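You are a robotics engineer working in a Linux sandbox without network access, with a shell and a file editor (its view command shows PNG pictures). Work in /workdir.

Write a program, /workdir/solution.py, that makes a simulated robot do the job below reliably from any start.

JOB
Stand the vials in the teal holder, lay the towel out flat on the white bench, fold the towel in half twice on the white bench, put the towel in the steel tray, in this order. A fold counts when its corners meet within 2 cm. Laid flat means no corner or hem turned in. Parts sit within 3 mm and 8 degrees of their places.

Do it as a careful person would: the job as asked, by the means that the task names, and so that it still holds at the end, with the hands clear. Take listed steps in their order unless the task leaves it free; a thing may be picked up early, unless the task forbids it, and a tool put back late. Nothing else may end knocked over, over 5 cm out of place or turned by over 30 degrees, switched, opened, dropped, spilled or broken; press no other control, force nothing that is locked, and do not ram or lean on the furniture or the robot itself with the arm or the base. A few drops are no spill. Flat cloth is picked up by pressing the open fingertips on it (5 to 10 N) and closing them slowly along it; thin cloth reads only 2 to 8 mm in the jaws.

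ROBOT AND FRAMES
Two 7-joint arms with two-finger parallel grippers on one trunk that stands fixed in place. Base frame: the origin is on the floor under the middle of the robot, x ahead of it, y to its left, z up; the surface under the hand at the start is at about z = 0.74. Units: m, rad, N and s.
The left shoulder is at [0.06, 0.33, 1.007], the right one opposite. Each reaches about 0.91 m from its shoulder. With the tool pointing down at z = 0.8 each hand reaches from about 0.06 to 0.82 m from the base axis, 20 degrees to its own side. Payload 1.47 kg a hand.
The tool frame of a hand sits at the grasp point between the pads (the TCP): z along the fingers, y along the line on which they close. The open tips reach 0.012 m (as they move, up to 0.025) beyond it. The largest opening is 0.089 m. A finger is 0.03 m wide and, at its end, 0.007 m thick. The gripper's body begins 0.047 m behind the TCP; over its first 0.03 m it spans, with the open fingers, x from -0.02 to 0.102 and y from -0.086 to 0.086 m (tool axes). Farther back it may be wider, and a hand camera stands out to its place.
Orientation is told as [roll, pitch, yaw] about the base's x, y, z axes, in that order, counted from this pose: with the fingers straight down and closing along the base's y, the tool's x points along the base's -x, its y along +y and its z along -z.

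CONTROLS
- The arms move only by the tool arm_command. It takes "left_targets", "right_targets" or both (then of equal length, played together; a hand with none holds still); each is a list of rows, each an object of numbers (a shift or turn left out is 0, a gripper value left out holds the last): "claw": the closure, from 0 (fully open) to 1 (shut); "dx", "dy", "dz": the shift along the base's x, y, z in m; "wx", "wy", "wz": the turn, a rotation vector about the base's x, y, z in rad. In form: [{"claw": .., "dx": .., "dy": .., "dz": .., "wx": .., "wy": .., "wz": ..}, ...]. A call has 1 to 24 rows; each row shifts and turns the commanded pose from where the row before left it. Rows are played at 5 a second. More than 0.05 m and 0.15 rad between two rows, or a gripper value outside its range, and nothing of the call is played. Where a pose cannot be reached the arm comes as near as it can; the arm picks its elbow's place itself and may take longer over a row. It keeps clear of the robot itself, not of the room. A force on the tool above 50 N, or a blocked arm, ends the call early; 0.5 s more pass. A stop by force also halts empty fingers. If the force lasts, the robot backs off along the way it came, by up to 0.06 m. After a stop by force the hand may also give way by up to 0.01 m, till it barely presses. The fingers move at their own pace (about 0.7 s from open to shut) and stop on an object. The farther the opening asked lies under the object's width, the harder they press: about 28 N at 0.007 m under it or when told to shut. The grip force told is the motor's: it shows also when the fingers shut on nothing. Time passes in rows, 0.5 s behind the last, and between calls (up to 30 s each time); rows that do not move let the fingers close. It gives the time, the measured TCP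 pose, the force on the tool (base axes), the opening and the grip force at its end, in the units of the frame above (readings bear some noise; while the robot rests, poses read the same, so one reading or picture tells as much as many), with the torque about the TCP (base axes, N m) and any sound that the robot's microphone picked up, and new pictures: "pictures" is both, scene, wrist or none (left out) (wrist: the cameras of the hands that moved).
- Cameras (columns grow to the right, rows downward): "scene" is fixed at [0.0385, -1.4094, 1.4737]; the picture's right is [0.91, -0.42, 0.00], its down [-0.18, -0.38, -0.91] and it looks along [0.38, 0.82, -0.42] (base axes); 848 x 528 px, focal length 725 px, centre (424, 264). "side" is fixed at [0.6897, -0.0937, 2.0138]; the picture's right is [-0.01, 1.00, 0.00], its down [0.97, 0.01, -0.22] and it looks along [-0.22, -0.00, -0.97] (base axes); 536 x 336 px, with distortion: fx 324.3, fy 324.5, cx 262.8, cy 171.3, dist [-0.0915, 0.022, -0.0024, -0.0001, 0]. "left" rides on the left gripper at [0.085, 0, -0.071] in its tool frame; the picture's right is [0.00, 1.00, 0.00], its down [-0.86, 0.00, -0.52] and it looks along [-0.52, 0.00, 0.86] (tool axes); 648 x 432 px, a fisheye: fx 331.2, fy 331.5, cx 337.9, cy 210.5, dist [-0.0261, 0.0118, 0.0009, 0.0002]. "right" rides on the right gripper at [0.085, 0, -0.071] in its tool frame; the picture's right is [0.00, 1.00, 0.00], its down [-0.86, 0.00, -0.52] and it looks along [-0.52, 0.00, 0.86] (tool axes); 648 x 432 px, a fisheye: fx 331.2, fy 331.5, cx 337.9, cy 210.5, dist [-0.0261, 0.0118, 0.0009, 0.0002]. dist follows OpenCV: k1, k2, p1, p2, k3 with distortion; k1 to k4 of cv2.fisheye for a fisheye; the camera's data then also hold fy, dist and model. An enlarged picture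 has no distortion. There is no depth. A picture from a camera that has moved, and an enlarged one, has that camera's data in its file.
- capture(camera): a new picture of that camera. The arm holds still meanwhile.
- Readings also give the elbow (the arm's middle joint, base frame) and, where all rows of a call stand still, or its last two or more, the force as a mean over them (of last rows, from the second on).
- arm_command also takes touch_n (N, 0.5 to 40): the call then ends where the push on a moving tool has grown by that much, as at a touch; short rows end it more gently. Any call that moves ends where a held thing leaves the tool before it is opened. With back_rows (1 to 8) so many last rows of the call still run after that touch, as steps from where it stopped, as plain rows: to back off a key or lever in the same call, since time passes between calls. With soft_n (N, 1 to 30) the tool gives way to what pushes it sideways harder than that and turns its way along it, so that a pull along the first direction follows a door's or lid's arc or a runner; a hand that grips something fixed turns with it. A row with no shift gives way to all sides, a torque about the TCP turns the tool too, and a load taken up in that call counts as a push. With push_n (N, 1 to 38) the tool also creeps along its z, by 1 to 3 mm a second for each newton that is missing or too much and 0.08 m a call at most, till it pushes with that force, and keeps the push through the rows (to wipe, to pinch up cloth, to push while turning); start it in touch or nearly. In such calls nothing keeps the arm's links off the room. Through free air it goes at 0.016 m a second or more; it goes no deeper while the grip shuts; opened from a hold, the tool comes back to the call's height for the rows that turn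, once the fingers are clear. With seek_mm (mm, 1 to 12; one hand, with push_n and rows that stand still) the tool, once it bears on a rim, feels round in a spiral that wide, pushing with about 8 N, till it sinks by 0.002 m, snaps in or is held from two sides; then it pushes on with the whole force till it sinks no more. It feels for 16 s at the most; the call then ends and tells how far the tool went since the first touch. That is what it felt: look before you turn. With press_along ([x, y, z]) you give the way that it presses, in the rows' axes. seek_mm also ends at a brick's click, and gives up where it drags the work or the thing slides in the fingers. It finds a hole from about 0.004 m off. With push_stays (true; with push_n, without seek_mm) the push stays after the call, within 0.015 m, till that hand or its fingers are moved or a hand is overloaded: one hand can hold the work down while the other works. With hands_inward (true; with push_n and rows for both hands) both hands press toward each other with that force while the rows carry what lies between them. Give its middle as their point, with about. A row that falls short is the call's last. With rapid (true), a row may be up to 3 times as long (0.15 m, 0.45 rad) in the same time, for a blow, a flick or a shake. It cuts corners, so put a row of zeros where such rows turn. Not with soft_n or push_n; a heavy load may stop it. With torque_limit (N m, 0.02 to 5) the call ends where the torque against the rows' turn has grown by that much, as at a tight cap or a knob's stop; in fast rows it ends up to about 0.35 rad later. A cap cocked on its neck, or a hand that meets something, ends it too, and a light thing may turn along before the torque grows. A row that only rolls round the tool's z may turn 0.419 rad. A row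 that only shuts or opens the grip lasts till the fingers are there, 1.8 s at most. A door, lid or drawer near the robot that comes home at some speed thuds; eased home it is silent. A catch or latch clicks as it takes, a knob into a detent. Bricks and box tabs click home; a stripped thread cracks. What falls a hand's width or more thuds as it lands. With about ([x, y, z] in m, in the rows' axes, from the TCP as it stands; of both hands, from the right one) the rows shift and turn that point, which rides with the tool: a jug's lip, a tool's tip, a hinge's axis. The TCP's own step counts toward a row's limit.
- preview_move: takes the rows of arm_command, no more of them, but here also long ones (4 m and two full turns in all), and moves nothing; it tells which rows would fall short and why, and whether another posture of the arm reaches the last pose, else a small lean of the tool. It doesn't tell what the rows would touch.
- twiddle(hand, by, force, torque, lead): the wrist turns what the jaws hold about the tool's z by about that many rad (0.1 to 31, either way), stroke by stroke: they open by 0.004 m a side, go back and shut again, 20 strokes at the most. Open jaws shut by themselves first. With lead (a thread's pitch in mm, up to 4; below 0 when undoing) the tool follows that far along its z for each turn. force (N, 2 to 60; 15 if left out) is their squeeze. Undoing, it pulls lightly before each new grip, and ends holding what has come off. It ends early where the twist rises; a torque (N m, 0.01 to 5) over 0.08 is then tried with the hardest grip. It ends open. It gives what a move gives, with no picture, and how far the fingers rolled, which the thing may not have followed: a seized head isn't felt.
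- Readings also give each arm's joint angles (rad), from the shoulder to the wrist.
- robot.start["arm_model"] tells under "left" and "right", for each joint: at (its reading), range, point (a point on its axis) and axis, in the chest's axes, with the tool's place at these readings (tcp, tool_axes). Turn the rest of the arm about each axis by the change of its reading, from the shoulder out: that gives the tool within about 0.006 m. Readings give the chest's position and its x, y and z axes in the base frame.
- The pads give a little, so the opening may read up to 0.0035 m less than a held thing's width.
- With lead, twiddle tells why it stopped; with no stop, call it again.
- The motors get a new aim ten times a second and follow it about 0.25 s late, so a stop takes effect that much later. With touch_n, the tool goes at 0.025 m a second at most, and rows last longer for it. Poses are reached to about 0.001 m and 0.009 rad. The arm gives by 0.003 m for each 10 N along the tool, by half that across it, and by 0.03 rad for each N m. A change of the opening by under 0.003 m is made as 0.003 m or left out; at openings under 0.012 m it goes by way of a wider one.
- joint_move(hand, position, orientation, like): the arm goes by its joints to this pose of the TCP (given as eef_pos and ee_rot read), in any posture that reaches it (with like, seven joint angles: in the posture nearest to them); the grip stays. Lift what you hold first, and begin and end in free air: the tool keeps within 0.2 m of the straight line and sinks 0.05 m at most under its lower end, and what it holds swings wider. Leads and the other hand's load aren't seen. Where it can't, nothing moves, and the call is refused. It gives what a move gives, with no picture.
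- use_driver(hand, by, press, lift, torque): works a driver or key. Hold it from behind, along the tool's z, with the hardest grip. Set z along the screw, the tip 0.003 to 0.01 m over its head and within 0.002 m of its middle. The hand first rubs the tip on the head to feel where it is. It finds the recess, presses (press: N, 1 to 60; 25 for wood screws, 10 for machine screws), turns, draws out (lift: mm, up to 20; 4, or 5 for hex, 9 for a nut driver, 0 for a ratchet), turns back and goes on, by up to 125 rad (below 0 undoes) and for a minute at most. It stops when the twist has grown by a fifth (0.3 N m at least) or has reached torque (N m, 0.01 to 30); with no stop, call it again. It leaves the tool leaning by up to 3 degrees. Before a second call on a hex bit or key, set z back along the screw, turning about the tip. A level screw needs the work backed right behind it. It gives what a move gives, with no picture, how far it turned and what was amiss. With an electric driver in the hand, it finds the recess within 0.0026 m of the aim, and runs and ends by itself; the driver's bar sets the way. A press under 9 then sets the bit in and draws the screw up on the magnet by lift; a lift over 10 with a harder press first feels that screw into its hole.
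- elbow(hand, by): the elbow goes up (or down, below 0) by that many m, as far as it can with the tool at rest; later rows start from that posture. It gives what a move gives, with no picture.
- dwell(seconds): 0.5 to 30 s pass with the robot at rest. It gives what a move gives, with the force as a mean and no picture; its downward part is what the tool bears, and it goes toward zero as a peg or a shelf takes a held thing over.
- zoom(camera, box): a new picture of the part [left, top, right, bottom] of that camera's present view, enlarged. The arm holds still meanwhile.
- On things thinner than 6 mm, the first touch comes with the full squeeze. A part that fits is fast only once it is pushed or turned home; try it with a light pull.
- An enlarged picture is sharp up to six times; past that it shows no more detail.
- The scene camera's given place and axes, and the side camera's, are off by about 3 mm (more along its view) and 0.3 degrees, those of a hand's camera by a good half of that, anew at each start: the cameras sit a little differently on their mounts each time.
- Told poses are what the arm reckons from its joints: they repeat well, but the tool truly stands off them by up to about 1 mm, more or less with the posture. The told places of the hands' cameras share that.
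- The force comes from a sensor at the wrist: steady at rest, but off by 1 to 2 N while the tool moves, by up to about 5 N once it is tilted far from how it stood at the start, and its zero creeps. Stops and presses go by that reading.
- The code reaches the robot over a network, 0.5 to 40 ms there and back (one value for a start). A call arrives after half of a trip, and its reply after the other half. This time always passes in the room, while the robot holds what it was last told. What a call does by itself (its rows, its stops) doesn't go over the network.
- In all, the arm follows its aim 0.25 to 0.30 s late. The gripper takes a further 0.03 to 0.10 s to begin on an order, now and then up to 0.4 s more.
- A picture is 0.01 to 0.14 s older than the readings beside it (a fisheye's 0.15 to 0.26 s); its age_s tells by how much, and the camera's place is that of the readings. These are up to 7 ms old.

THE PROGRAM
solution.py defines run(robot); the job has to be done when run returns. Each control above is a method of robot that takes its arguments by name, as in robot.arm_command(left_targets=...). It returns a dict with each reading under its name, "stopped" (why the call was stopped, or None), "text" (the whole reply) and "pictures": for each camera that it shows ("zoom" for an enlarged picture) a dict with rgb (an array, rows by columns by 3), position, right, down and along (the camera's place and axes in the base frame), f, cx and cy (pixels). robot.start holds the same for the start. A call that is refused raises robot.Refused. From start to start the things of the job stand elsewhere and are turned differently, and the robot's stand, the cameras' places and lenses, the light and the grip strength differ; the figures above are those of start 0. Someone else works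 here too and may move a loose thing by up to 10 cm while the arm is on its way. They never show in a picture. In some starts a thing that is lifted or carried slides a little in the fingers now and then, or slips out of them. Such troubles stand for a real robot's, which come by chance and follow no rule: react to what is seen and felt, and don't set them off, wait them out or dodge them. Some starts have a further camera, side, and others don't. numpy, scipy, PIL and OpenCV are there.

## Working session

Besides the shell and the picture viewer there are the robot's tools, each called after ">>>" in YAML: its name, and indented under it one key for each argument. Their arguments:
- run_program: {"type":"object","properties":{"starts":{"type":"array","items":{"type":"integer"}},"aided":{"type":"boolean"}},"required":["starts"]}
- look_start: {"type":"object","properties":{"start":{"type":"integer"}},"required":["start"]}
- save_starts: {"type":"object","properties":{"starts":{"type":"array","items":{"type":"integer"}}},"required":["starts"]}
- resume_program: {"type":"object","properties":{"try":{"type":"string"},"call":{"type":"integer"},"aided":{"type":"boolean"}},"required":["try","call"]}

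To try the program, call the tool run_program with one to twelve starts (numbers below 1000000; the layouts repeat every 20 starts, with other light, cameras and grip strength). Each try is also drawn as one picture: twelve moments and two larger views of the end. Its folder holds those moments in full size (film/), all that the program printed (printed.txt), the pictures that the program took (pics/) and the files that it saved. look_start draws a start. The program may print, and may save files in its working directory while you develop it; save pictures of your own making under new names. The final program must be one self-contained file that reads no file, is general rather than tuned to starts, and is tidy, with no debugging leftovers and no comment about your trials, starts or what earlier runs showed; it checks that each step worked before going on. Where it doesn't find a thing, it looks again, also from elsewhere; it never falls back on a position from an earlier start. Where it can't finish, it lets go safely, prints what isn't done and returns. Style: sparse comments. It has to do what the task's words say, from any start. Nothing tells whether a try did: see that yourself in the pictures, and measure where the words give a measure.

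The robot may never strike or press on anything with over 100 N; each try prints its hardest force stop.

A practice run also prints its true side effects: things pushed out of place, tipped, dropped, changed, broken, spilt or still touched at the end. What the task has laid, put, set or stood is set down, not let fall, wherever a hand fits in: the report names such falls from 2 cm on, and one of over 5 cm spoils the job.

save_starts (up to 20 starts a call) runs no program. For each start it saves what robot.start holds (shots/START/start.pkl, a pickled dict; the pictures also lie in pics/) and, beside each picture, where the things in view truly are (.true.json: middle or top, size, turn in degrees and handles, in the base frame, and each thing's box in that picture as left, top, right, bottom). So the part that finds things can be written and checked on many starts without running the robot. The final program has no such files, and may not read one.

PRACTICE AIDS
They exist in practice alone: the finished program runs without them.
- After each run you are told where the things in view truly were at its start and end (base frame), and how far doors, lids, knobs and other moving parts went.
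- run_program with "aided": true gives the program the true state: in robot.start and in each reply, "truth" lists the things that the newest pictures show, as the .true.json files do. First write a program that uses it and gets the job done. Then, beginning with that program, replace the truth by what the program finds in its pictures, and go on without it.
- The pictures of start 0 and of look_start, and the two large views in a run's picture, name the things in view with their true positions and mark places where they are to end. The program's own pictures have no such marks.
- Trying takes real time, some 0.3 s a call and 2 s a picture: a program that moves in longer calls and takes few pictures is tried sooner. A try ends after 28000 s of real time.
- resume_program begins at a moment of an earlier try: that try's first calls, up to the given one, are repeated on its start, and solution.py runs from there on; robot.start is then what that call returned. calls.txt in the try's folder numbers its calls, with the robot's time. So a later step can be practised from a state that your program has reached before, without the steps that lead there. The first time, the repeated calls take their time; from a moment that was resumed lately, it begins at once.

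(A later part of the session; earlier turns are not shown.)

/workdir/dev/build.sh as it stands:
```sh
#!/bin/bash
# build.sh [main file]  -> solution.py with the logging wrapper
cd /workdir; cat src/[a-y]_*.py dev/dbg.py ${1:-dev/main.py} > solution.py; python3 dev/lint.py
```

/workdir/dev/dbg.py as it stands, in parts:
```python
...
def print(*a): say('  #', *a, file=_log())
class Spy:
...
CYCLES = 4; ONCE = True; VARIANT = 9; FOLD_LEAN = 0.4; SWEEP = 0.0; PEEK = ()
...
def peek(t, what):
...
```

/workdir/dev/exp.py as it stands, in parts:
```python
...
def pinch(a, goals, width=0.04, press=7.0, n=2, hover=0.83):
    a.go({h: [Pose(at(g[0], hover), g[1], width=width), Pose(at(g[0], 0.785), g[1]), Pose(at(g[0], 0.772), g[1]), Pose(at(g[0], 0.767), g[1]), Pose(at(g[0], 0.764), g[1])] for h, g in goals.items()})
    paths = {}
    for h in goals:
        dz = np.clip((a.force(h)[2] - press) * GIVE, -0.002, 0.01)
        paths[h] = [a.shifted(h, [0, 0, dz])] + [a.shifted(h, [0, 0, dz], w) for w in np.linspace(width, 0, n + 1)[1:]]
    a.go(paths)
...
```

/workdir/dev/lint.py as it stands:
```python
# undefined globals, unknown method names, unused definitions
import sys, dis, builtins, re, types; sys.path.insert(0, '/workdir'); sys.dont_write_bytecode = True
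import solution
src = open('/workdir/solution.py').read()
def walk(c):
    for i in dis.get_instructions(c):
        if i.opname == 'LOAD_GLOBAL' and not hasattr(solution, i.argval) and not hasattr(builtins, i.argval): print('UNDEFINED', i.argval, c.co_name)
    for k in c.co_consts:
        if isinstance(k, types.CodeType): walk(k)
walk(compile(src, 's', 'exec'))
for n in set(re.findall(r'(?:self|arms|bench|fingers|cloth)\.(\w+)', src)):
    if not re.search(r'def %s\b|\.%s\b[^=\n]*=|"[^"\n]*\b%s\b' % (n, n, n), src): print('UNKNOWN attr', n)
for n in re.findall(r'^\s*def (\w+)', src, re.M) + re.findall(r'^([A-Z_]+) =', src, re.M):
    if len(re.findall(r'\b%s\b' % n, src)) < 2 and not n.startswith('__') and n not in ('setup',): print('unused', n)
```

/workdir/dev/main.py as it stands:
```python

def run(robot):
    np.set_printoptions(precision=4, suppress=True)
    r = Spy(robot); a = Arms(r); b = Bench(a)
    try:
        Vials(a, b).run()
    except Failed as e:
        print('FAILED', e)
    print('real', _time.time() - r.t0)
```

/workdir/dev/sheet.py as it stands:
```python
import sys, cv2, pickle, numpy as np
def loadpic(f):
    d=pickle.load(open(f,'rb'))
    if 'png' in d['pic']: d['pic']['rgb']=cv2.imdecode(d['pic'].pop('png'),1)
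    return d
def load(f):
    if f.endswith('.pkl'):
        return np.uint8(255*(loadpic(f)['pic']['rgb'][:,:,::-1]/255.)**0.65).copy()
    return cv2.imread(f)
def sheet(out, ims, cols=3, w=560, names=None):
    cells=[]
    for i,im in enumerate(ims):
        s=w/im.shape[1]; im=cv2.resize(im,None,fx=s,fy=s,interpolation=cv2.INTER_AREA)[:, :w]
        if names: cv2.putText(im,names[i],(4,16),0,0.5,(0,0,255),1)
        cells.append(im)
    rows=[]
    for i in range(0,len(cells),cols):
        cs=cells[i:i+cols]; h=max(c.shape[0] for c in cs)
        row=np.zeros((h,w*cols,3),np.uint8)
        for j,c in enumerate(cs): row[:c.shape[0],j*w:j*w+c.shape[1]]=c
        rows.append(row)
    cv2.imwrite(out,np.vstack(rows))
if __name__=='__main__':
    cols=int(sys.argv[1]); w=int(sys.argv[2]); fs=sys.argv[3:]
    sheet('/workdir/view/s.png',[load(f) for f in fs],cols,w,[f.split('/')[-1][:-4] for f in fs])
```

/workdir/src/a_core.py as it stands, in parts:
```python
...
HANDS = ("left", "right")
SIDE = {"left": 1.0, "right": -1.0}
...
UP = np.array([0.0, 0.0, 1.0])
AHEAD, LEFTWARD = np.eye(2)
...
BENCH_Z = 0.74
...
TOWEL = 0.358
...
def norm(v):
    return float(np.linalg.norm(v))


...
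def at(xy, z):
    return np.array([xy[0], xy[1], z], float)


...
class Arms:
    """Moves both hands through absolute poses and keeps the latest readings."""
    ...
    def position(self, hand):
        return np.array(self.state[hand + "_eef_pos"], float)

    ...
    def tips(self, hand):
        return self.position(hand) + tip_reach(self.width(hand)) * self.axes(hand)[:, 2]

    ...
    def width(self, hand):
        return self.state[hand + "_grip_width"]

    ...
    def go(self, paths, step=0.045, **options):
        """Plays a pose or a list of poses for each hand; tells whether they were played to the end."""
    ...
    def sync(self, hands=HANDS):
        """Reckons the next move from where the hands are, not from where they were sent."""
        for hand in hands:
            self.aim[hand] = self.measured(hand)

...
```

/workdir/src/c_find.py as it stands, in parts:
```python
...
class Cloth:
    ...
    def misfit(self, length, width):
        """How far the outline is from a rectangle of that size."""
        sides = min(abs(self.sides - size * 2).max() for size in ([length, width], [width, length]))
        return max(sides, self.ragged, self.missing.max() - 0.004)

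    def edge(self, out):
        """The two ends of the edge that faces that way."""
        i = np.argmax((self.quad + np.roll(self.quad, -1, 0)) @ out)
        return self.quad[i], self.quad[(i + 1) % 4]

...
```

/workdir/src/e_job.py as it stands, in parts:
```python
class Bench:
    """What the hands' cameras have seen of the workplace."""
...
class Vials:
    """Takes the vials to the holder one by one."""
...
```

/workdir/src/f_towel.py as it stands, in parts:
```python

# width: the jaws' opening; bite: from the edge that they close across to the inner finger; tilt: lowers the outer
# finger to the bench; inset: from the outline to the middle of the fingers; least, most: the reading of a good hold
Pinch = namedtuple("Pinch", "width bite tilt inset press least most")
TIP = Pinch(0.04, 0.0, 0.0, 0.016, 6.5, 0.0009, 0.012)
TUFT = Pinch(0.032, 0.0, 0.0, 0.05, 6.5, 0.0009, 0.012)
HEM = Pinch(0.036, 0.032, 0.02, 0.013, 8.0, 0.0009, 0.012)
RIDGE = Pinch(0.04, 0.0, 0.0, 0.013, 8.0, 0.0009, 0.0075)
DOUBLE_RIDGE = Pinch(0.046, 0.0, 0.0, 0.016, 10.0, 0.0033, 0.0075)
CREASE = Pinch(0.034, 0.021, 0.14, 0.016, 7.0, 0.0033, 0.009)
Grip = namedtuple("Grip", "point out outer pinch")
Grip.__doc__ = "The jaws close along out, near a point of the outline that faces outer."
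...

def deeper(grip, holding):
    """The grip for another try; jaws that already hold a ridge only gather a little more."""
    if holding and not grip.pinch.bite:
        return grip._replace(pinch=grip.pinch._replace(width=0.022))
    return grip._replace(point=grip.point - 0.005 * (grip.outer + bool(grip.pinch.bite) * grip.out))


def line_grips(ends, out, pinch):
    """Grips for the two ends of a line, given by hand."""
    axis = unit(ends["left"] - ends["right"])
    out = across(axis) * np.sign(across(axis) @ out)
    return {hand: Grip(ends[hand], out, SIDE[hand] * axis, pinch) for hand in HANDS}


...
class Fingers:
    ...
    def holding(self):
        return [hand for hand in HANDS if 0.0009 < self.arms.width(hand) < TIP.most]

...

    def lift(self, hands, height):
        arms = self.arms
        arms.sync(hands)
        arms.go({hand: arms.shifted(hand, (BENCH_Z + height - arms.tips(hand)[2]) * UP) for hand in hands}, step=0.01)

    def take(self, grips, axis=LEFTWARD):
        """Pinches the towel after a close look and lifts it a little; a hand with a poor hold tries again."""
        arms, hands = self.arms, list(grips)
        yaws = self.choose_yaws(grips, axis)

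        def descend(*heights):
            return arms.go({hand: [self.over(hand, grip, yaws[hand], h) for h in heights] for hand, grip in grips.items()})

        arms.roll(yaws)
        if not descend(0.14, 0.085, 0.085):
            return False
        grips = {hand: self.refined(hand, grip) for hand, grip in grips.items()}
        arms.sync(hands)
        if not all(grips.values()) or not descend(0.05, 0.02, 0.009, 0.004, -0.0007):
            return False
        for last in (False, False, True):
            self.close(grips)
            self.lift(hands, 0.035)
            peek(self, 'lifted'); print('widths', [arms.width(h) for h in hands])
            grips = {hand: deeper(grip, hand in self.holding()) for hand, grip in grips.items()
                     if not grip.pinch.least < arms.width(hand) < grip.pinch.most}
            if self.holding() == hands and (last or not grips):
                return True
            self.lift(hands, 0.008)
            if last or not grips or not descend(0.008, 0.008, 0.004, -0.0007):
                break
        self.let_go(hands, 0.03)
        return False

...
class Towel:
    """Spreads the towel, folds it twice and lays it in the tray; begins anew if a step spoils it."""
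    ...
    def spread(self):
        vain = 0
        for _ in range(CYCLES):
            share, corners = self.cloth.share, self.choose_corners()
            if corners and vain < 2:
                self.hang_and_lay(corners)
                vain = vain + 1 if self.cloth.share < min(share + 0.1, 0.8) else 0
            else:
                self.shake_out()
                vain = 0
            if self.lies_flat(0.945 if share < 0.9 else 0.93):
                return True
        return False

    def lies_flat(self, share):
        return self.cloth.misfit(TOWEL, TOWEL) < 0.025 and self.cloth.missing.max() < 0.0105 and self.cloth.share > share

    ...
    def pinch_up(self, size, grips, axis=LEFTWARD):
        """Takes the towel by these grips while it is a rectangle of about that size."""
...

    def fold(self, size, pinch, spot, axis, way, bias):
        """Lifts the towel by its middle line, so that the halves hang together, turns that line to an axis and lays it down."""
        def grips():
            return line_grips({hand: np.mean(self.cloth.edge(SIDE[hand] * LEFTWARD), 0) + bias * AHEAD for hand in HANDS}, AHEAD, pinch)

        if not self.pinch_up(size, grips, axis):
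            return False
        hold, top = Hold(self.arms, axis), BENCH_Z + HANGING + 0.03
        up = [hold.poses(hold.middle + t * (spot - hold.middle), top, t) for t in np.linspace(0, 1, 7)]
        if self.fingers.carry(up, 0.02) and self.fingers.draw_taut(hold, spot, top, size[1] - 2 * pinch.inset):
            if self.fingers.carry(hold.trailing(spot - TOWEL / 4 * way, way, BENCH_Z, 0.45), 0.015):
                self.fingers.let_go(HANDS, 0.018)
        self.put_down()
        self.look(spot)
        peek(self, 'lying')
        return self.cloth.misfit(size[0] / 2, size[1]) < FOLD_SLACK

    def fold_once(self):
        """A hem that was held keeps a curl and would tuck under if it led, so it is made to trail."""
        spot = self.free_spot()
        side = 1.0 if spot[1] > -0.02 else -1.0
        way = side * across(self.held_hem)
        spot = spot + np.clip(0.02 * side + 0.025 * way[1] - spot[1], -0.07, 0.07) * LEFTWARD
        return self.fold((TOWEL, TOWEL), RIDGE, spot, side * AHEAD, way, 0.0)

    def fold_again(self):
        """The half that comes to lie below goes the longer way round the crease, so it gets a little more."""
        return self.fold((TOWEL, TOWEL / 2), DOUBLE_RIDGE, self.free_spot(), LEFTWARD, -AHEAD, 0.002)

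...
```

View /workdir/view/s.png

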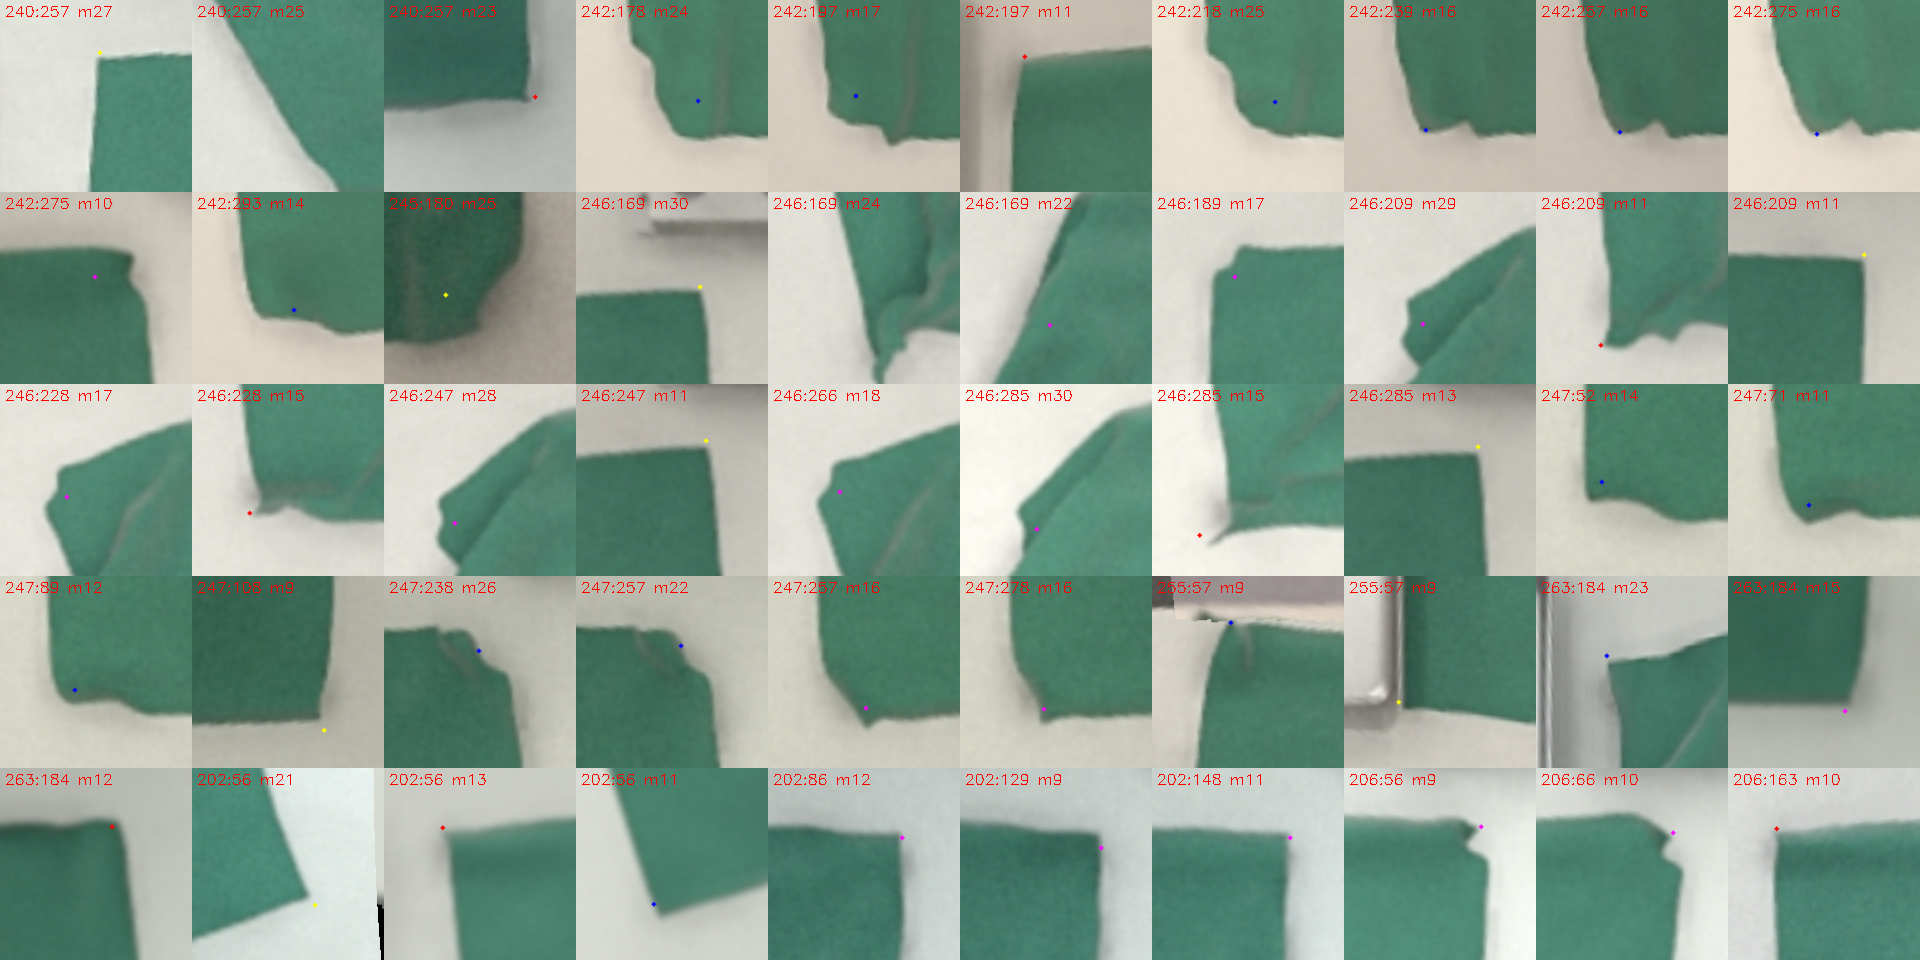

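```bash
cd /workdir && fs=""; for s in 205 223 219; do for n in $(grep "peek lying" runs/028_start$s/log.txt | awk '{print $4}'); do fs="$fs runs/028_start$s/p$(printf %03d $n)_zoom.pkl"; done; done; python3 dev/sheet.py 3 600 $fs; for d in runs/029_*; do awk '/== fold_once/{print last; exit} /TRUE/{last=$0}' $d/log.txt | cut -c7-135; done
```

```text
TRUE n51 open 0.95 top 0.756 [[0.325, -0.172, 0.741], [0.669, -0.177, 0.741], [0.67, 0.18, 0.741], [0.327, 0.183, 0.741]] d [343,
TRUE n52 open 0.99 top 0.756 [[0.322, 0.209, 0.748], [0.325, -0.144, 0.743], [0.668, -0.153, 0.741], [0.676, 0.202, 0.741]] d [34
TRUE n57 open 0.94 top 0.756 [[0.328, -0.144, 0.741], [0.662, -0.144, 0.756], [0.67, 0.21, 0.741], [0.326, 0.212, 0.741]] d [334,
TRUE n56 open 0.97 top 0.755 [[0.32, -0.252, 0.743], [0.669, -0.252, 0.742], [0.671, 0.104, 0.741], [0.325, 0.103, 0.741]] d [346
TRUE n52 open 0.95 top 0.756 [[0.332, -0.178, 0.741], [0.664, -0.178, 0.756], [0.67, 0.176, 0.741], [0.334, 0.178, 0.741]] d [332
TRUE n54 open 0.99 top 0.754 [[0.378, 0.167, 0.753], [0.351, -0.176, 0.746], [0.693, -0.216, 0.741], [0.725, 0.14, 0.741]] d [344
TRUE n108 open 0.97 top 0.759 [[0.344, -0.154, 0.741], [0.668, -0.132, 0.759], [0.678, 0.203, 0.741], [0.334, 0.204, 0.741]] d [3
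TRUE n57 open 0.99 top 0.750 [[0.368, -0.21, 0.747], [0.713, -0.217, 0.742], [0.716, 0.14, 0.741], [0.371, 0.136, 0.741]] d [345,
TRUE n57 open 0.97 top 0.762 [[0.384, 0.126, 0.753], [0.361, -0.204, 0.762], [0.702, -0.239, 0.744], [0.73, 0.104, 0.748]] d [331
TRUE n56 open 0.97 top 0.755 [[0.361, -0.101, 0.741], [0.706, -0.09, 0.741], [0.708, 0.258, 0.741], [0.359, 0.255, 0.741]] d [345
TRUE n52 open 0.97 top 0.752 [[0.32, -0.143, 0.742], [0.666, -0.14, 0.742], [0.667, 0.213, 0.741], [0.321, 0.214, 0.741]] d [346,
TRUE n52 open 0.97 top 0.754 [[0.32, -0.176, 0.741], [0.661, -0.178, 0.754], [0.669, 0.176, 0.741], [0.323, 0.181, 0.741]] d [341
```

View /workdir/view/s.png

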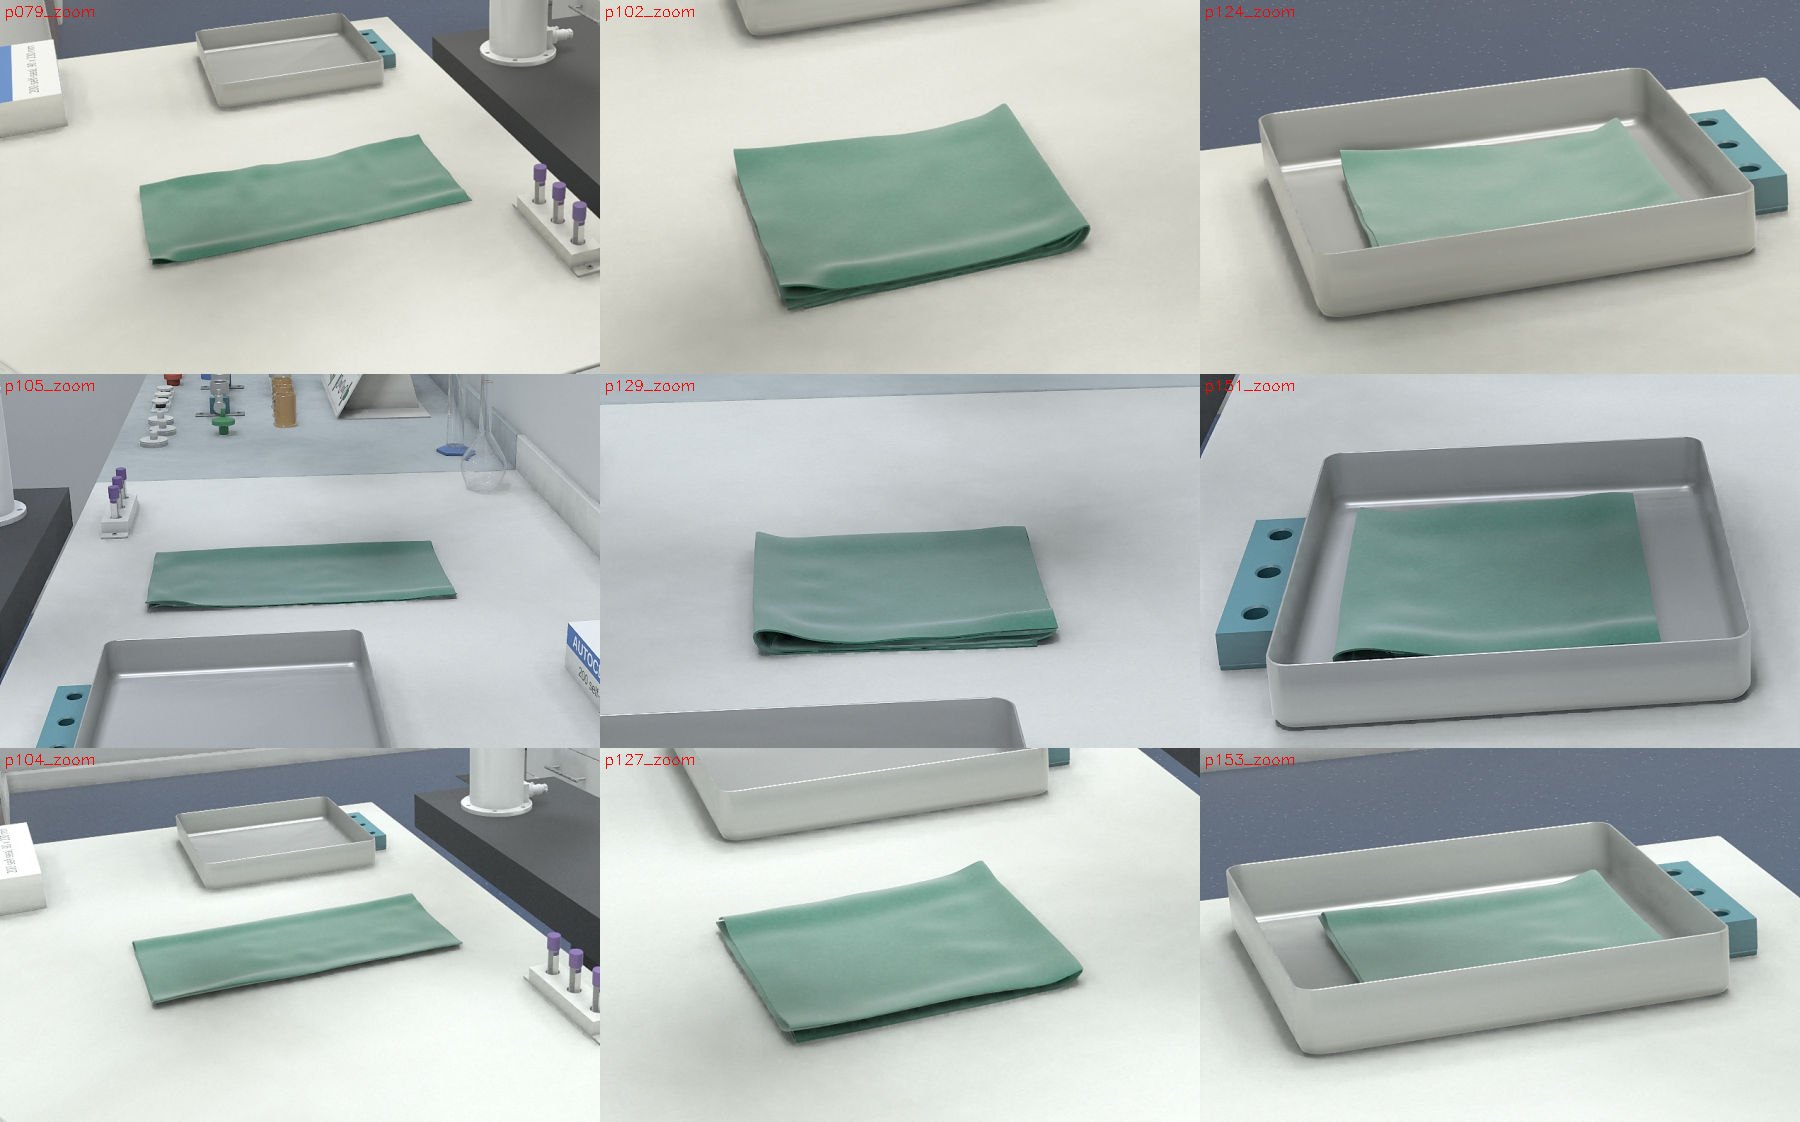

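```bash
cd /workdir && cat > dev/ed.py <<'E'
class Ed:
    def __init__(s, p): s.p = '/workdir/' + p; s.s = open(s.p).read()
    def rep(s, a, b):
        assert s.s.count(a) >= 1, a[:70]; s.s = s.s.replace(a, b, 1); s.save()
    def between(s, a, b, new):
        i = s.s.index(a); j = s.s.index(b, i) if b else len(s.s); s.s = s.s[:i] + new + s.s[j:]; s.save()
    def save(s): open(s.p, 'w').write(s.s)
E
cat > /tmp/e.py <<'E'
exec(open('/workdir/dev/ed.py').read()); f = Ed('src/f_towel.py')
f.between("# width: the jaws'", "Grip = namedtuple", '''# width: the jaws' opening; bite: from the edge that they close across to the inner finger; tilt: lowers the outer
# finger to the bench; inset: from the outline to the middle of the fingers; least: the thinnest good hold
Pinch = namedtuple("Pinch", "width bite tilt inset press least")
TIP = Pinch(0.04, 0.0, 0.0, 0.016, 6.5, 0.0009)
TUFT = Pinch(0.038, 0.0, 0.0, 0.05, 6.5, 0.0009)
HEM = Pinch(0.036, 0.032, 0.02, 0.013, 8.0, 0.0009)
RIDGE = Pinch(0.04, 0.0, 0.0, 0.013, 8.0, 0.0009)
DOUBLE_RIDGE = Pinch(0.046, 0.0, 0.0, 0.03, 10.0, 0.0009)
CREASE = Pinch(0.034, 0.021, 0.14, 0.016, 7.0, 0.003)
''')
f.between("def deeper(", "def line_grips(", '''def deeper(grip):
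    return grip._replace(point=grip.point - 0.005 * (grip.outer + bool(grip.pinch.bite) * grip.out))


''')
f.rep("0.0009 < self.arms.width(hand) < TIP.most", "TIP.least < self.arms.width(hand) < 0.0125")
f.between("    def lift(self", "    def take(", '''    def lift(self, hands, *heights):
        arms = self.arms
        arms.sync(hands)
        floors = {hand: at(arms.aim[hand].p, BENCH_Z + (arms.position(hand) - arms.tips(hand))[2]) for hand in hands}
        arms.go({hand: [arms.aim[hand]._replace(p=floors[hand] + height * UP) for height in heights] for hand in hands}, step=0.01)

''')
f.rep('''            self.lift(hands, 0.035)
            peek(self, 'lifted'); print('widths', [arms.width(h) for h in hands])
            grips = {hand: deeper(grip, hand in self.holding()) for hand, grip in grips.items()
                     if not grip.pinch.least < arms.width(hand) < grip.pinch.most}''', '''            self.lift(hands, *[0.0045] * 5, 0.035)
            peek(self, 'lifted'); print('widths', [arms.width(h) for h in hands])
            grips = {hand: deeper(grip) for hand, grip in grips.items() if arms.width(hand) < grip.pinch.least}''')
f.rep('''            if self.lies_flat(0.945 if share < 0.9 else 0.93):''', '''            if self.lies_flat(0.945, 0.0105) or share > 0.9 and self.lies_flat(0.93, 0.014):''')
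f.rep('''    def lies_flat(self, share):
        return self.cloth.misfit(TOWEL, TOWEL) < 0.025 and self.cloth.missing.max() < 0.0105 and''', '''    def lies_flat(self, share, missing):
        return self.cloth.misfit(TOWEL, TOWEL) < 0.025 and self.cloth.missing.max() < missing and''')
f.between("    def fold(self, size", "        if not self.pinch_up(size, grips, axis)", '''    def fold(self, size, pinch, spot, axis, way, wrinkled):
        """Lifts the towel by its middle line, so that the halves hang together, turns that line to an axis and lays it down."""
        def middle(a, b):
            return (a + b) / 2 + 0.45 * max(0.0, TOWEL - norm(a - b)) * wrinkled

        def grips():
            return line_grips({hand: middle(*self.cloth.edge(SIDE[hand] * LEFTWARD)) for hand in HANDS}, AHEAD, pinch)

''')
f.rep("side * AHEAD, way, 0.0)", "side * AHEAD, way, self.held_hem)")
f.rep('''        """The half that comes to lie below goes the longer way round the crease, so it gets a little more."""
''', '')
f.rep("-AHEAD, 0.002)", "-AHEAD, np.zeros(2))")
E
python3 /tmp/e.py
cat > dev/main_all.py <<'E'

def run(robot):
    global DOUBLE_RIDGE, PEEK, VARIANT, FOLD_SLACK, CYCLES, ONCE
    PEEK = ('hang',); CYCLES = 6; ONCE = True
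    np.set_printoptions(precision=4, suppress=True, legacy='1.25')
    h = int(np.asarray(robot.start['pictures']['scene']['rgb'], np.int64).sum())
    FOLD_SLACK = 0.02
    r = Spy(robot); a = Arms(r); b = Bench(a); r.limit = 1700
    try:
        Vials(a, b).run()
        Towel(a, b).run()
        print('DONE')
    except Failed as e:
        print('FAILED', e)
    except Exception:
        import traceback; print('FAILED crash', traceback.format_exc())
    print('real', _time.time() - r.t0)
E
dev/build.sh dev/main_all.py && python3 dev/mock.py
```

```text
UNKNOWN attr LOOKOUTS
0 None done 80
11 None done 80
4 None done 79
19 10 done 106
1 60 done 164
```

>>> run_program:
  starts: [280,281,282,284,285,286,287,291,295,299,303,308]
  aided: true

```text
start 280: the program ran to its end; ended at 283 s after 148 calls; force stops 0; side effects: none; picture: runs/037_start280/film.png
truly, at the start (base frame, m): spore vial middle [0.261, 0.24, 0.774], turned -90.0 degrees; spore vial middle [0.261, 0.195, 0.774], turned -90.0 degrees; spore vial middle [0.261, 0.15, 0.774], turned -90.0 degrees; towel middle [0.473, 0.19, 0.761], its own corners [[0.473, 0.168, 0.741], [0.423, 0.067, 0.75], [0.546, 0.221, 0.741], [0.496, 0.336, 0.741]], 24% lying open; white bench top [0.543, -0.105, 0.74], turned -90.0 degrees; tray top [0.427, -0.415, 0.744], turned -90.0 degrees; steel tray middle [0.409, -0.415, 0.76], turned -90.0 degrees
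truly, at the end (base frame, m): spore vial middle [0.282, -0.371, 0.774], turned -102.0 degrees; spore vial middle [0.283, -0.415, 0.774], turned -90.0 degrees; spore vial middle [0.282, -0.46, 0.774], turned -90.0 degrees; towel middle [0.412, -0.431, 0.755], its own corners [[0.461, -0.305, 0.753], [0.446, -0.421, 0.745], [0.456, -0.427, 0.745], [0.503, -0.348, 0.745]], 29% lying open; white bench top [0.543, -0.105, 0.74], turned -90.0 degrees; tray top [0.426, -0.415, 0.744], turned -90.0 degrees; steel tray middle [0.408, -0.415, 0.76], turned -90.0 degrees

start 281: the program ran to its end; ended at 387 s after 212 calls; force stops 0; side effects: none; picture: runs/037_start281/film.png
truly, at the start (base frame, m): spore vial middle [0.261, 0.34, 0.774], turned -90.0 degrees; spore vial middle [0.261, 0.295, 0.774], turned -90.0 degrees; spore vial middle [0.261, 0.25, 0.774], turned -90.0 degrees; towel middle [0.473, 0.29, 0.761], its own corners [[0.473, 0.268, 0.741], [0.423, 0.167, 0.75], [0.546, 0.321, 0.741], [0.496, 0.436, 0.741]], 24% lying open; white bench top [0.543, -0.005, 0.74], turned -90.0 degrees; tray top [0.427, -0.315, 0.744], turned -90.0 degrees; steel tray middle [0.409, -0.315, 0.76], turned -90.0 degrees; measuring flask middle [0.809, 0.395, 0.845], turned -80.0 degrees
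truly, at the end (base frame, m): spore vial middle [0.284, -0.27, 0.774], turned -90.0 degrees; spore vial middle [0.284, -0.316, 0.774], turned -90.0 degrees; spore vial middle [0.284, -0.36, 0.774], turned -90.0 degrees; towel middle [0.499, 0.039, 0.746], its own corners [[0.543, 0.148, 0.744], [0.597, 0.105, 0.741], [0.601, 0.112, 0.747], [0.592, 0.11, 0.748]], 27% lying open; white bench top [0.543, -0.005, 0.74], turned -90.0 degrees; tray top [0.427, -0.315, 0.744], turned -90.0 degrees

start 282: the program ran to its end; ended at 225 s after 126 calls; force stops 0; side effects: none; picture: runs/037_start282/film.png
truly, at the start (base frame, m): spore vial middle [0.261, 0.34, 0.774], turned -90.0 degrees; spore vial middle [0.261, 0.295, 0.774], turned -90.0 degrees; spore vial middle [0.261, 0.25, 0.774], turned -90.0 degrees; towel middle [0.473, 0.29, 0.761], its own corners [[0.473, 0.268, 0.741], [0.423, 0.167, 0.75], [0.546, 0.321, 0.741], [0.496, 0.436, 0.741]], 24% lying open; white bench top [0.543, -0.005, 0.74], turned -90.0 degrees; tray top [0.427, -0.315, 0.744], turned -90.0 degrees; steel tray middle [0.409, -0.315, 0.76], turned -90.0 degrees
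truly, at the end (base frame, m): spore vial middle [0.283, -0.269, 0.774], turned -90.0 degrees; spore vial middle [0.284, -0.314, 0.774], turned -90.0 degrees; spore vial middle [0.284, -0.359, 0.774], turned -65.0 degrees; towel middle [0.49, 0.03, 0.745], its own corners [[0.568, 0.119, 0.752], [0.588, 0.105, 0.756], [0.591, 0.091, 0.745], [0.587, 0.085, 0.756]], 27% lying open; white bench top [0.543, -0.005, 0.74], turned -90.0 degrees; tray top [0.427, -0.315, 0.744], turned -90.0 degrees

start 284: the program ran to its end; ended at 287 s after 160 calls; force stops 0; side effects: none; picture: runs/037_start284/film.png
truly, at the start (base frame, m): spore vial middle [0.361, 0.24, 0.774], turned -90.0 degrees; spore vial middle [0.361, 0.195, 0.774], turned -90.0 degrees; spore vial middle [0.361, 0.15, 0.774], turned -90.0 degrees; towel middle [0.573, 0.19, 0.761], its own corners [[0.573, 0.168, 0.741], [0.523, 0.067, 0.75], [0.646, 0.221, 0.741], [0.596, 0.336, 0.741]], 24% lying open; white bench top [0.643, -0.105, 0.74], turned -90.0 degrees; tray top [0.527, -0.415, 0.744], turned -90.0 degrees; steel tray middle [0.509, -0.415, 0.76], turned -90.0 degrees
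truly, at the end (base frame, m): spore vial middle [0.382, -0.37, 0.774], turned -90.0 degrees; spore vial middle [0.383, -0.415, 0.774], turned -66.0 degrees; spore vial middle [0.382, -0.46, 0.774], turned -89.0 degrees; towel middle [0.521, -0.408, 0.754], its own corners [[0.567, -0.533, 0.745], [0.596, -0.372, 0.745], [0.566, -0.388, 0.745], [0.602, -0.5, 0.752]], 28% lying open; white bench top [0.643, -0.105, 0.74], turned -90.0 degrees; tray top [0.525, -0.415, 0.744], turned -90.0 degrees; steel tray middle [0.507, -0.415, 0.76], turned -90.0 degrees

start 285: the program ran to its end; ended at 200 s after 108 calls; force stops 0; side effects: none; picture: runs/037_start285/film.png
truly, at the start (base frame, m): spore vial middle [0.261, 0.24, 0.774], turned -90.0 degrees; spore vial middle [0.261, 0.195, 0.774], turned -90.0 degrees; spore vial middle [0.261, 0.15, 0.774], turned -90.0 degrees; towel middle [0.473, 0.19, 0.761], its own corners [[0.473, 0.168, 0.741], [0.423, 0.067, 0.75], [0.546, 0.221, 0.741], [0.496, 0.336, 0.741]], 24% lying open; white bench top [0.543, -0.105, 0.74], turned -90.0 degrees; tray top [0.427, -0.415, 0.744], turned -90.0 degrees; steel tray middle [0.409, -0.415, 0.76], turned -90.0 degrees; measuring flask middle [0.809, 0.295, 0.845], turned -80.0 degrees
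truly, at the end (base frame, m): spore vial middle [0.284, -0.37, 0.774], turned -91.0 degrees; spore vial middle [0.283, -0.415, 0.774], turned -91.0 degrees; spore vial middle [0.284, -0.46, 0.774], turned -90.0 degrees; towel middle [0.5, -0.002, 0.743], its own corners [[0.686, 0.064, 0.757], [0.332, 0.085, 0.746], [0.313, 0.082, 0.741], [0.66, 0.037, 0.741]], 50% lying open; white bench top [0.543, -0.105, 0.74], turned -90.0 degrees; tray top [0.427, -0.415, 0.744], turned -90.0 degrees

start 286: the program ran to its end; ended at 287 s after 158 calls; force stops 0; side effects: none; picture: runs/037_start286/film.png
truly, at the start (base frame, m): spore vial middle [0.311, 0.24, 0.774], turned -90.0 degrees; spore vial middle [0.311, 0.195, 0.774], turned -90.0 degrees; spore vial middle [0.311, 0.15, 0.774], turned -90.0 degrees; towel middle [0.523, 0.19, 0.761], its own corners [[0.523, 0.168, 0.741], [0.473, 0.067, 0.75], [0.596, 0.221, 0.741], [0.546, 0.336, 0.741]], 24% lying open; white bench top [0.593, -0.105, 0.74], turned -90.0 degrees; tray top [0.477, -0.415, 0.744], turned -90.0 degrees; steel tray middle [0.459, -0.415, 0.76], turned -90.0 degrees
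truly, at the end (base frame, m): spore vial middle [0.329, -0.37, 0.774], turned -91.0 degrees; spore vial middle [0.328, -0.415, 0.774], turned -91.0 degrees; spore vial middle [0.328, -0.46, 0.774], turned -90.0 degrees; towel middle [0.464, -0.435, 0.756], its own corners [[0.526, -0.317, 0.755], [0.474, -0.435, 0.745], [0.523, -0.426, 0.745], [0.551, -0.364, 0.745]], 29% lying open; white bench top [0.593, -0.105, 0.74], turned -90.0 degrees; tray top [0.471, -0.415, 0.744], turned -90.0 degrees; steel tray middle [0.453, -0.415, 0.76], turned -90.0 degrees

start 287: the program ran to its end; ended at 306 s after 161 calls; force stops 0; side effects: none; picture: runs/037_start287/film.png
truly, at the start (base frame, m): spore vial middle [0.261, 0.34, 0.774], turned -90.0 degrees; spore vial middle [0.261, 0.295, 0.774], turned -90.0 degrees; spore vial middle [0.261, 0.25, 0.774], turned -90.0 degrees; towel middle [0.473, 0.29, 0.761], its own corners [[0.473, 0.268, 0.741], [0.423, 0.167, 0.75], [0.546, 0.321, 0.741], [0.496, 0.436, 0.741]], 24% lying open; white bench top [0.543, -0.005, 0.74], turned -90.0 degrees; tray top [0.427, -0.315, 0.744], turned -90.0 degrees; measuring flask middle [0.809, 0.395, 0.845], turned -80.0 degrees; steel tray middle [0.409, -0.315, 0.76], turned -90.0 degrees
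truly, at the end (base frame, m): spore vial middle [0.284, -0.269, 0.774], turned -90.0 degrees; spore vial middle [0.284, -0.315, 0.774], turned -69.0 degrees; spore vial middle [0.284, -0.36, 0.774], turned -79.0 degrees; towel middle [0.411, -0.324, 0.752], its own corners [[0.494, -0.211, 0.754], [0.502, -0.224, 0.748], [0.505, -0.295, 0.763], [0.497, -0.288, 0.762]], 28% lying open; white bench top [0.543, -0.005, 0.74], turned -90.0 degrees; tray top [0.427, -0.315, 0.744], turned -90.0 degrees; steel tray middle [0.409, -0.315, 0.76], turned -90.0 degrees

start 291: the program ran to its end; ended at 317 s after 179 calls; force stops 0; side effects: none; picture: runs/037_start291/film.png
truly, at the start (base frame, m): spore vial middle [0.411, 0.29, 0.774], turned -90.0 degrees; spore vial middle [0.411, 0.245, 0.774], turned -90.0 degrees; spore vial middle [0.411, 0.2, 0.774], turned -90.0 degrees; towel middle [0.623, 0.24, 0.761], its own corners [[0.623, 0.218, 0.741], [0.573, 0.117, 0.75], [0.696, 0.271, 0.741], [0.646, 0.386, 0.741]], 24% lying open; white bench top [0.693, -0.055, 0.74], turned -90.0 degrees; tray top [0.577, -0.365, 0.744], turned -90.0 degrees
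truly, at the end (base frame, m): spore vial middle [0.433, -0.319, 0.774], turned -90.0 degrees; spore vial middle [0.434, -0.364, 0.774], turned -90.0 degrees; spore vial middle [0.433, -0.409, 0.774], turned -90.0 degrees; towel middle [0.565, -0.364, 0.749], its own corners [[0.665, -0.288, 0.751], [0.646, -0.283, 0.763], [0.625, -0.267, 0.757], [0.646, -0.283, 0.745]], 27% lying open; white bench top [0.693, -0.055, 0.74], turned -90.0 degrees; tray top [0.576, -0.365, 0.744], turned -90.0 degrees; steel tray middle [0.558, -0.365, 0.76], turned -90.0 degrees

start 295: the program ran to its end; ended at 241 s after 137 calls; force stops 0; side effects: none; picture: runs/037_start295/film.png
truly, at the start (base frame, m): spore vial middle [0.411, 0.29, 0.774], turned -90.0 degrees; spore vial middle [0.411, 0.245, 0.774], turned -90.0 degrees; spore vial middle [0.411, 0.2, 0.774], turned -90.0 degrees; towel middle [0.623, 0.24, 0.761], its own corners [[0.623, 0.218, 0.741], [0.573, 0.117, 0.75], [0.696, 0.271, 0.741], [0.646, 0.386, 0.741]], 24% lying open; white bench top [0.693, -0.055, 0.74], turned -90.0 degrees; tray top [0.577, -0.365, 0.744], turned -90.0 degrees
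truly, at the end (base frame, m): spore vial middle [0.433, -0.321, 0.774], turned -70.0 degrees; spore vial middle [0.433, -0.366, 0.774], turned -90.0 degrees; spore vial middle [0.432, -0.411, 0.774], turned -89.0 degrees; towel middle [0.552, -0.022, 0.75], its own corners [[0.615, -0.114, 0.741], [0.61, -0.139, 0.758], [0.648, -0.032, 0.75], [0.571, -0.042, 0.745]], 28% lying open; white bench top [0.693, -0.055, 0.74], turned -90.0 degrees; tray top [0.576, -0.365, 0.744], turned -90.0 degrees; steel tray middle [0.558, -0.365, 0.76], turned -90.0 degrees

start 299: the program ran to its end; ended at 303 s after 161 calls; force stops 0; side effects: none; picture: runs/037_start299/film.png
truly, at the start (base frame, m): spore vial middle [0.311, 0.39, 0.774], turned -90.0 degrees; spore vial middle [0.311, 0.345, 0.774], turned -90.0 degrees; spore vial middle [0.311, 0.3, 0.774], turned -90.0 degrees; towel middle [0.523, 0.34, 0.761], its own corners [[0.523, 0.318, 0.741], [0.473, 0.217, 0.75], [0.596, 0.371, 0.741], [0.546, 0.486, 0.741]], 24% lying open; white bench top [0.593, 0.045, 0.74], turned -90.0 degrees; tray top [0.477, -0.265, 0.744], turned -90.0 degrees; steel tray middle [0.459, -0.265, 0.76], turned -90.0 degrees; funnel lid middle [0.324, 0.775, 0.752], turned -90.0 degrees
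truly, at the end (base frame, m): spore vial middle [0.333, -0.222, 0.774], turned -89.0 degrees; spore vial middle [0.333, -0.267, 0.774], turned -89.0 degrees; spore vial middle [0.332, -0.311, 0.774], turned -90.0 degrees; towel middle [0.461, -0.266, 0.751], its own corners [[0.549, -0.162, 0.755], [0.555, -0.163, 0.757], [0.555, -0.233, 0.752], [0.55, -0.237, 0.755]], 28% lying open; white bench top [0.593, 0.045, 0.74], turned -90.0 degrees; tray top [0.476, -0.266, 0.744], turned -90.0 degrees; steel tray middle [0.458, -0.266, 0.76], turned -90.0 degrees

start 303: the program ran to its end; ended at 265 s after 148 calls; force stops 0; side effects: none; picture: runs/037_start303/film.png
truly, at the start (base frame, m): spore vial middle [0.261, 0.34, 0.774], turned -90.0 degrees; spore vial middle [0.261, 0.295, 0.774], turned -90.0 degrees; spore vial middle [0.261, 0.25, 0.774], turned -90.0 degrees; towel middle [0.473, 0.29, 0.761], its own corners [[0.473, 0.268, 0.741], [0.423, 0.167, 0.75], [0.546, 0.321, 0.741], [0.496, 0.436, 0.741]], 24% lying open; white bench top [0.543, -0.005, 0.74], turned -90.0 degrees; tray top [0.427, -0.315, 0.744], turned -90.0 degrees; steel tray middle [0.409, -0.315, 0.76], turned -90.0 degrees; measuring flask middle [0.809, 0.395, 0.845], turned -80.0 degrees; funnel lid middle [0.274, 0.725, 0.752], turned -90.0 degrees; measuring cylinder middle [0.809, 0.615, 0.865], turned -100.0 degrees; guard filter middle [0.399, 0.795, 0.765], turned -90.0 degrees
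truly, at the end (base frame, m): spore vial middle [0.283, -0.27, 0.774], turned -90.0 degrees; spore vial middle [0.284, -0.315, 0.774], turned -89.0 degrees; spore vial middle [0.283, -0.36, 0.774], turned -90.0 degrees; towel middle [0.417, -0.327, 0.757], its own corners [[0.496, -0.236, 0.752], [0.467, -0.218, 0.748], [0.438, -0.322, 0.745], [0.471, -0.337, 0.745]], 26% lying open; white bench top [0.543, -0.005, 0.74], turned -90.0 degrees; tray top [0.427, -0.315, 0.744], turned -90.0 degrees; steel tray middle [0.409, -0.315, 0.76], turned -90.0 degrees

start 308: the program ran to its end; ended at 113 s after 67 calls; force stops 0; side effects: none; picture: runs/037_start308/film.png
truly, at the start (base frame, m): spore vial middle [0.261, 0.24, 0.774], turned -90.0 degrees; spore vial middle [0.261, 0.195, 0.774], turned -90.0 degrees; spore vial middle [0.261, 0.15, 0.774], turned -90.0 degrees; towel middle [0.473, 0.19, 0.761], its own corners [[0.473, 0.168, 0.741], [0.423, 0.067, 0.75], [0.546, 0.221, 0.741], [0.496, 0.336, 0.741]], 24% lying open; white bench top [0.543, -0.105, 0.74], turned -90.0 degrees; tray top [0.427, -0.415, 0.744], turned -90.0 degrees; measuring flask middle [0.809, 0.295, 0.845], turned -80.0 degrees; steel tray middle [0.409, -0.415, 0.76], turned -90.0 degrees
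truly, at the end (base frame, m): spore vial middle [0.272, -0.127, 0.747], turned -170.0 degrees; spore vial middle [0.283, -0.415, 0.774], turned -77.0 degrees; spore vial middle [0.282, -0.46, 0.774], turned -90.0 degrees; towel middle [0.473, 0.19, 0.761], its own corners [[0.473, 0.168, 0.741], [0.423, 0.067, 0.75], [0.546, 0.221, 0.741], [0.496, 0.336, 0.741]], 24% lying open; white bench top [0.543, -0.105, 0.74], turned -90.0 degrees; tray top [0.426, -0.415, 0.744], turned -90.0 degrees; steel tray middle [0.408, -0.415, 0.76], turned -90.0 degrees; guard filter middle [0.399, 0.695, 0.765], turned -90.0 degrees; funnel lid middle [0.274, 0.625, 0.752], turned -90.0 degrees; funnel lid middle [0.284, 0.71, 0.752], turned -90.0 degrees; filter funnel middle [0.519, 0.755, 0.771], turned -90.0 degrees; funnel lid middle [0.274, 0.795, 0.752], turned -90.0 degrees; filter funnel middle [0.519, 0.835, 0.771], turned -90.0 degrees
```

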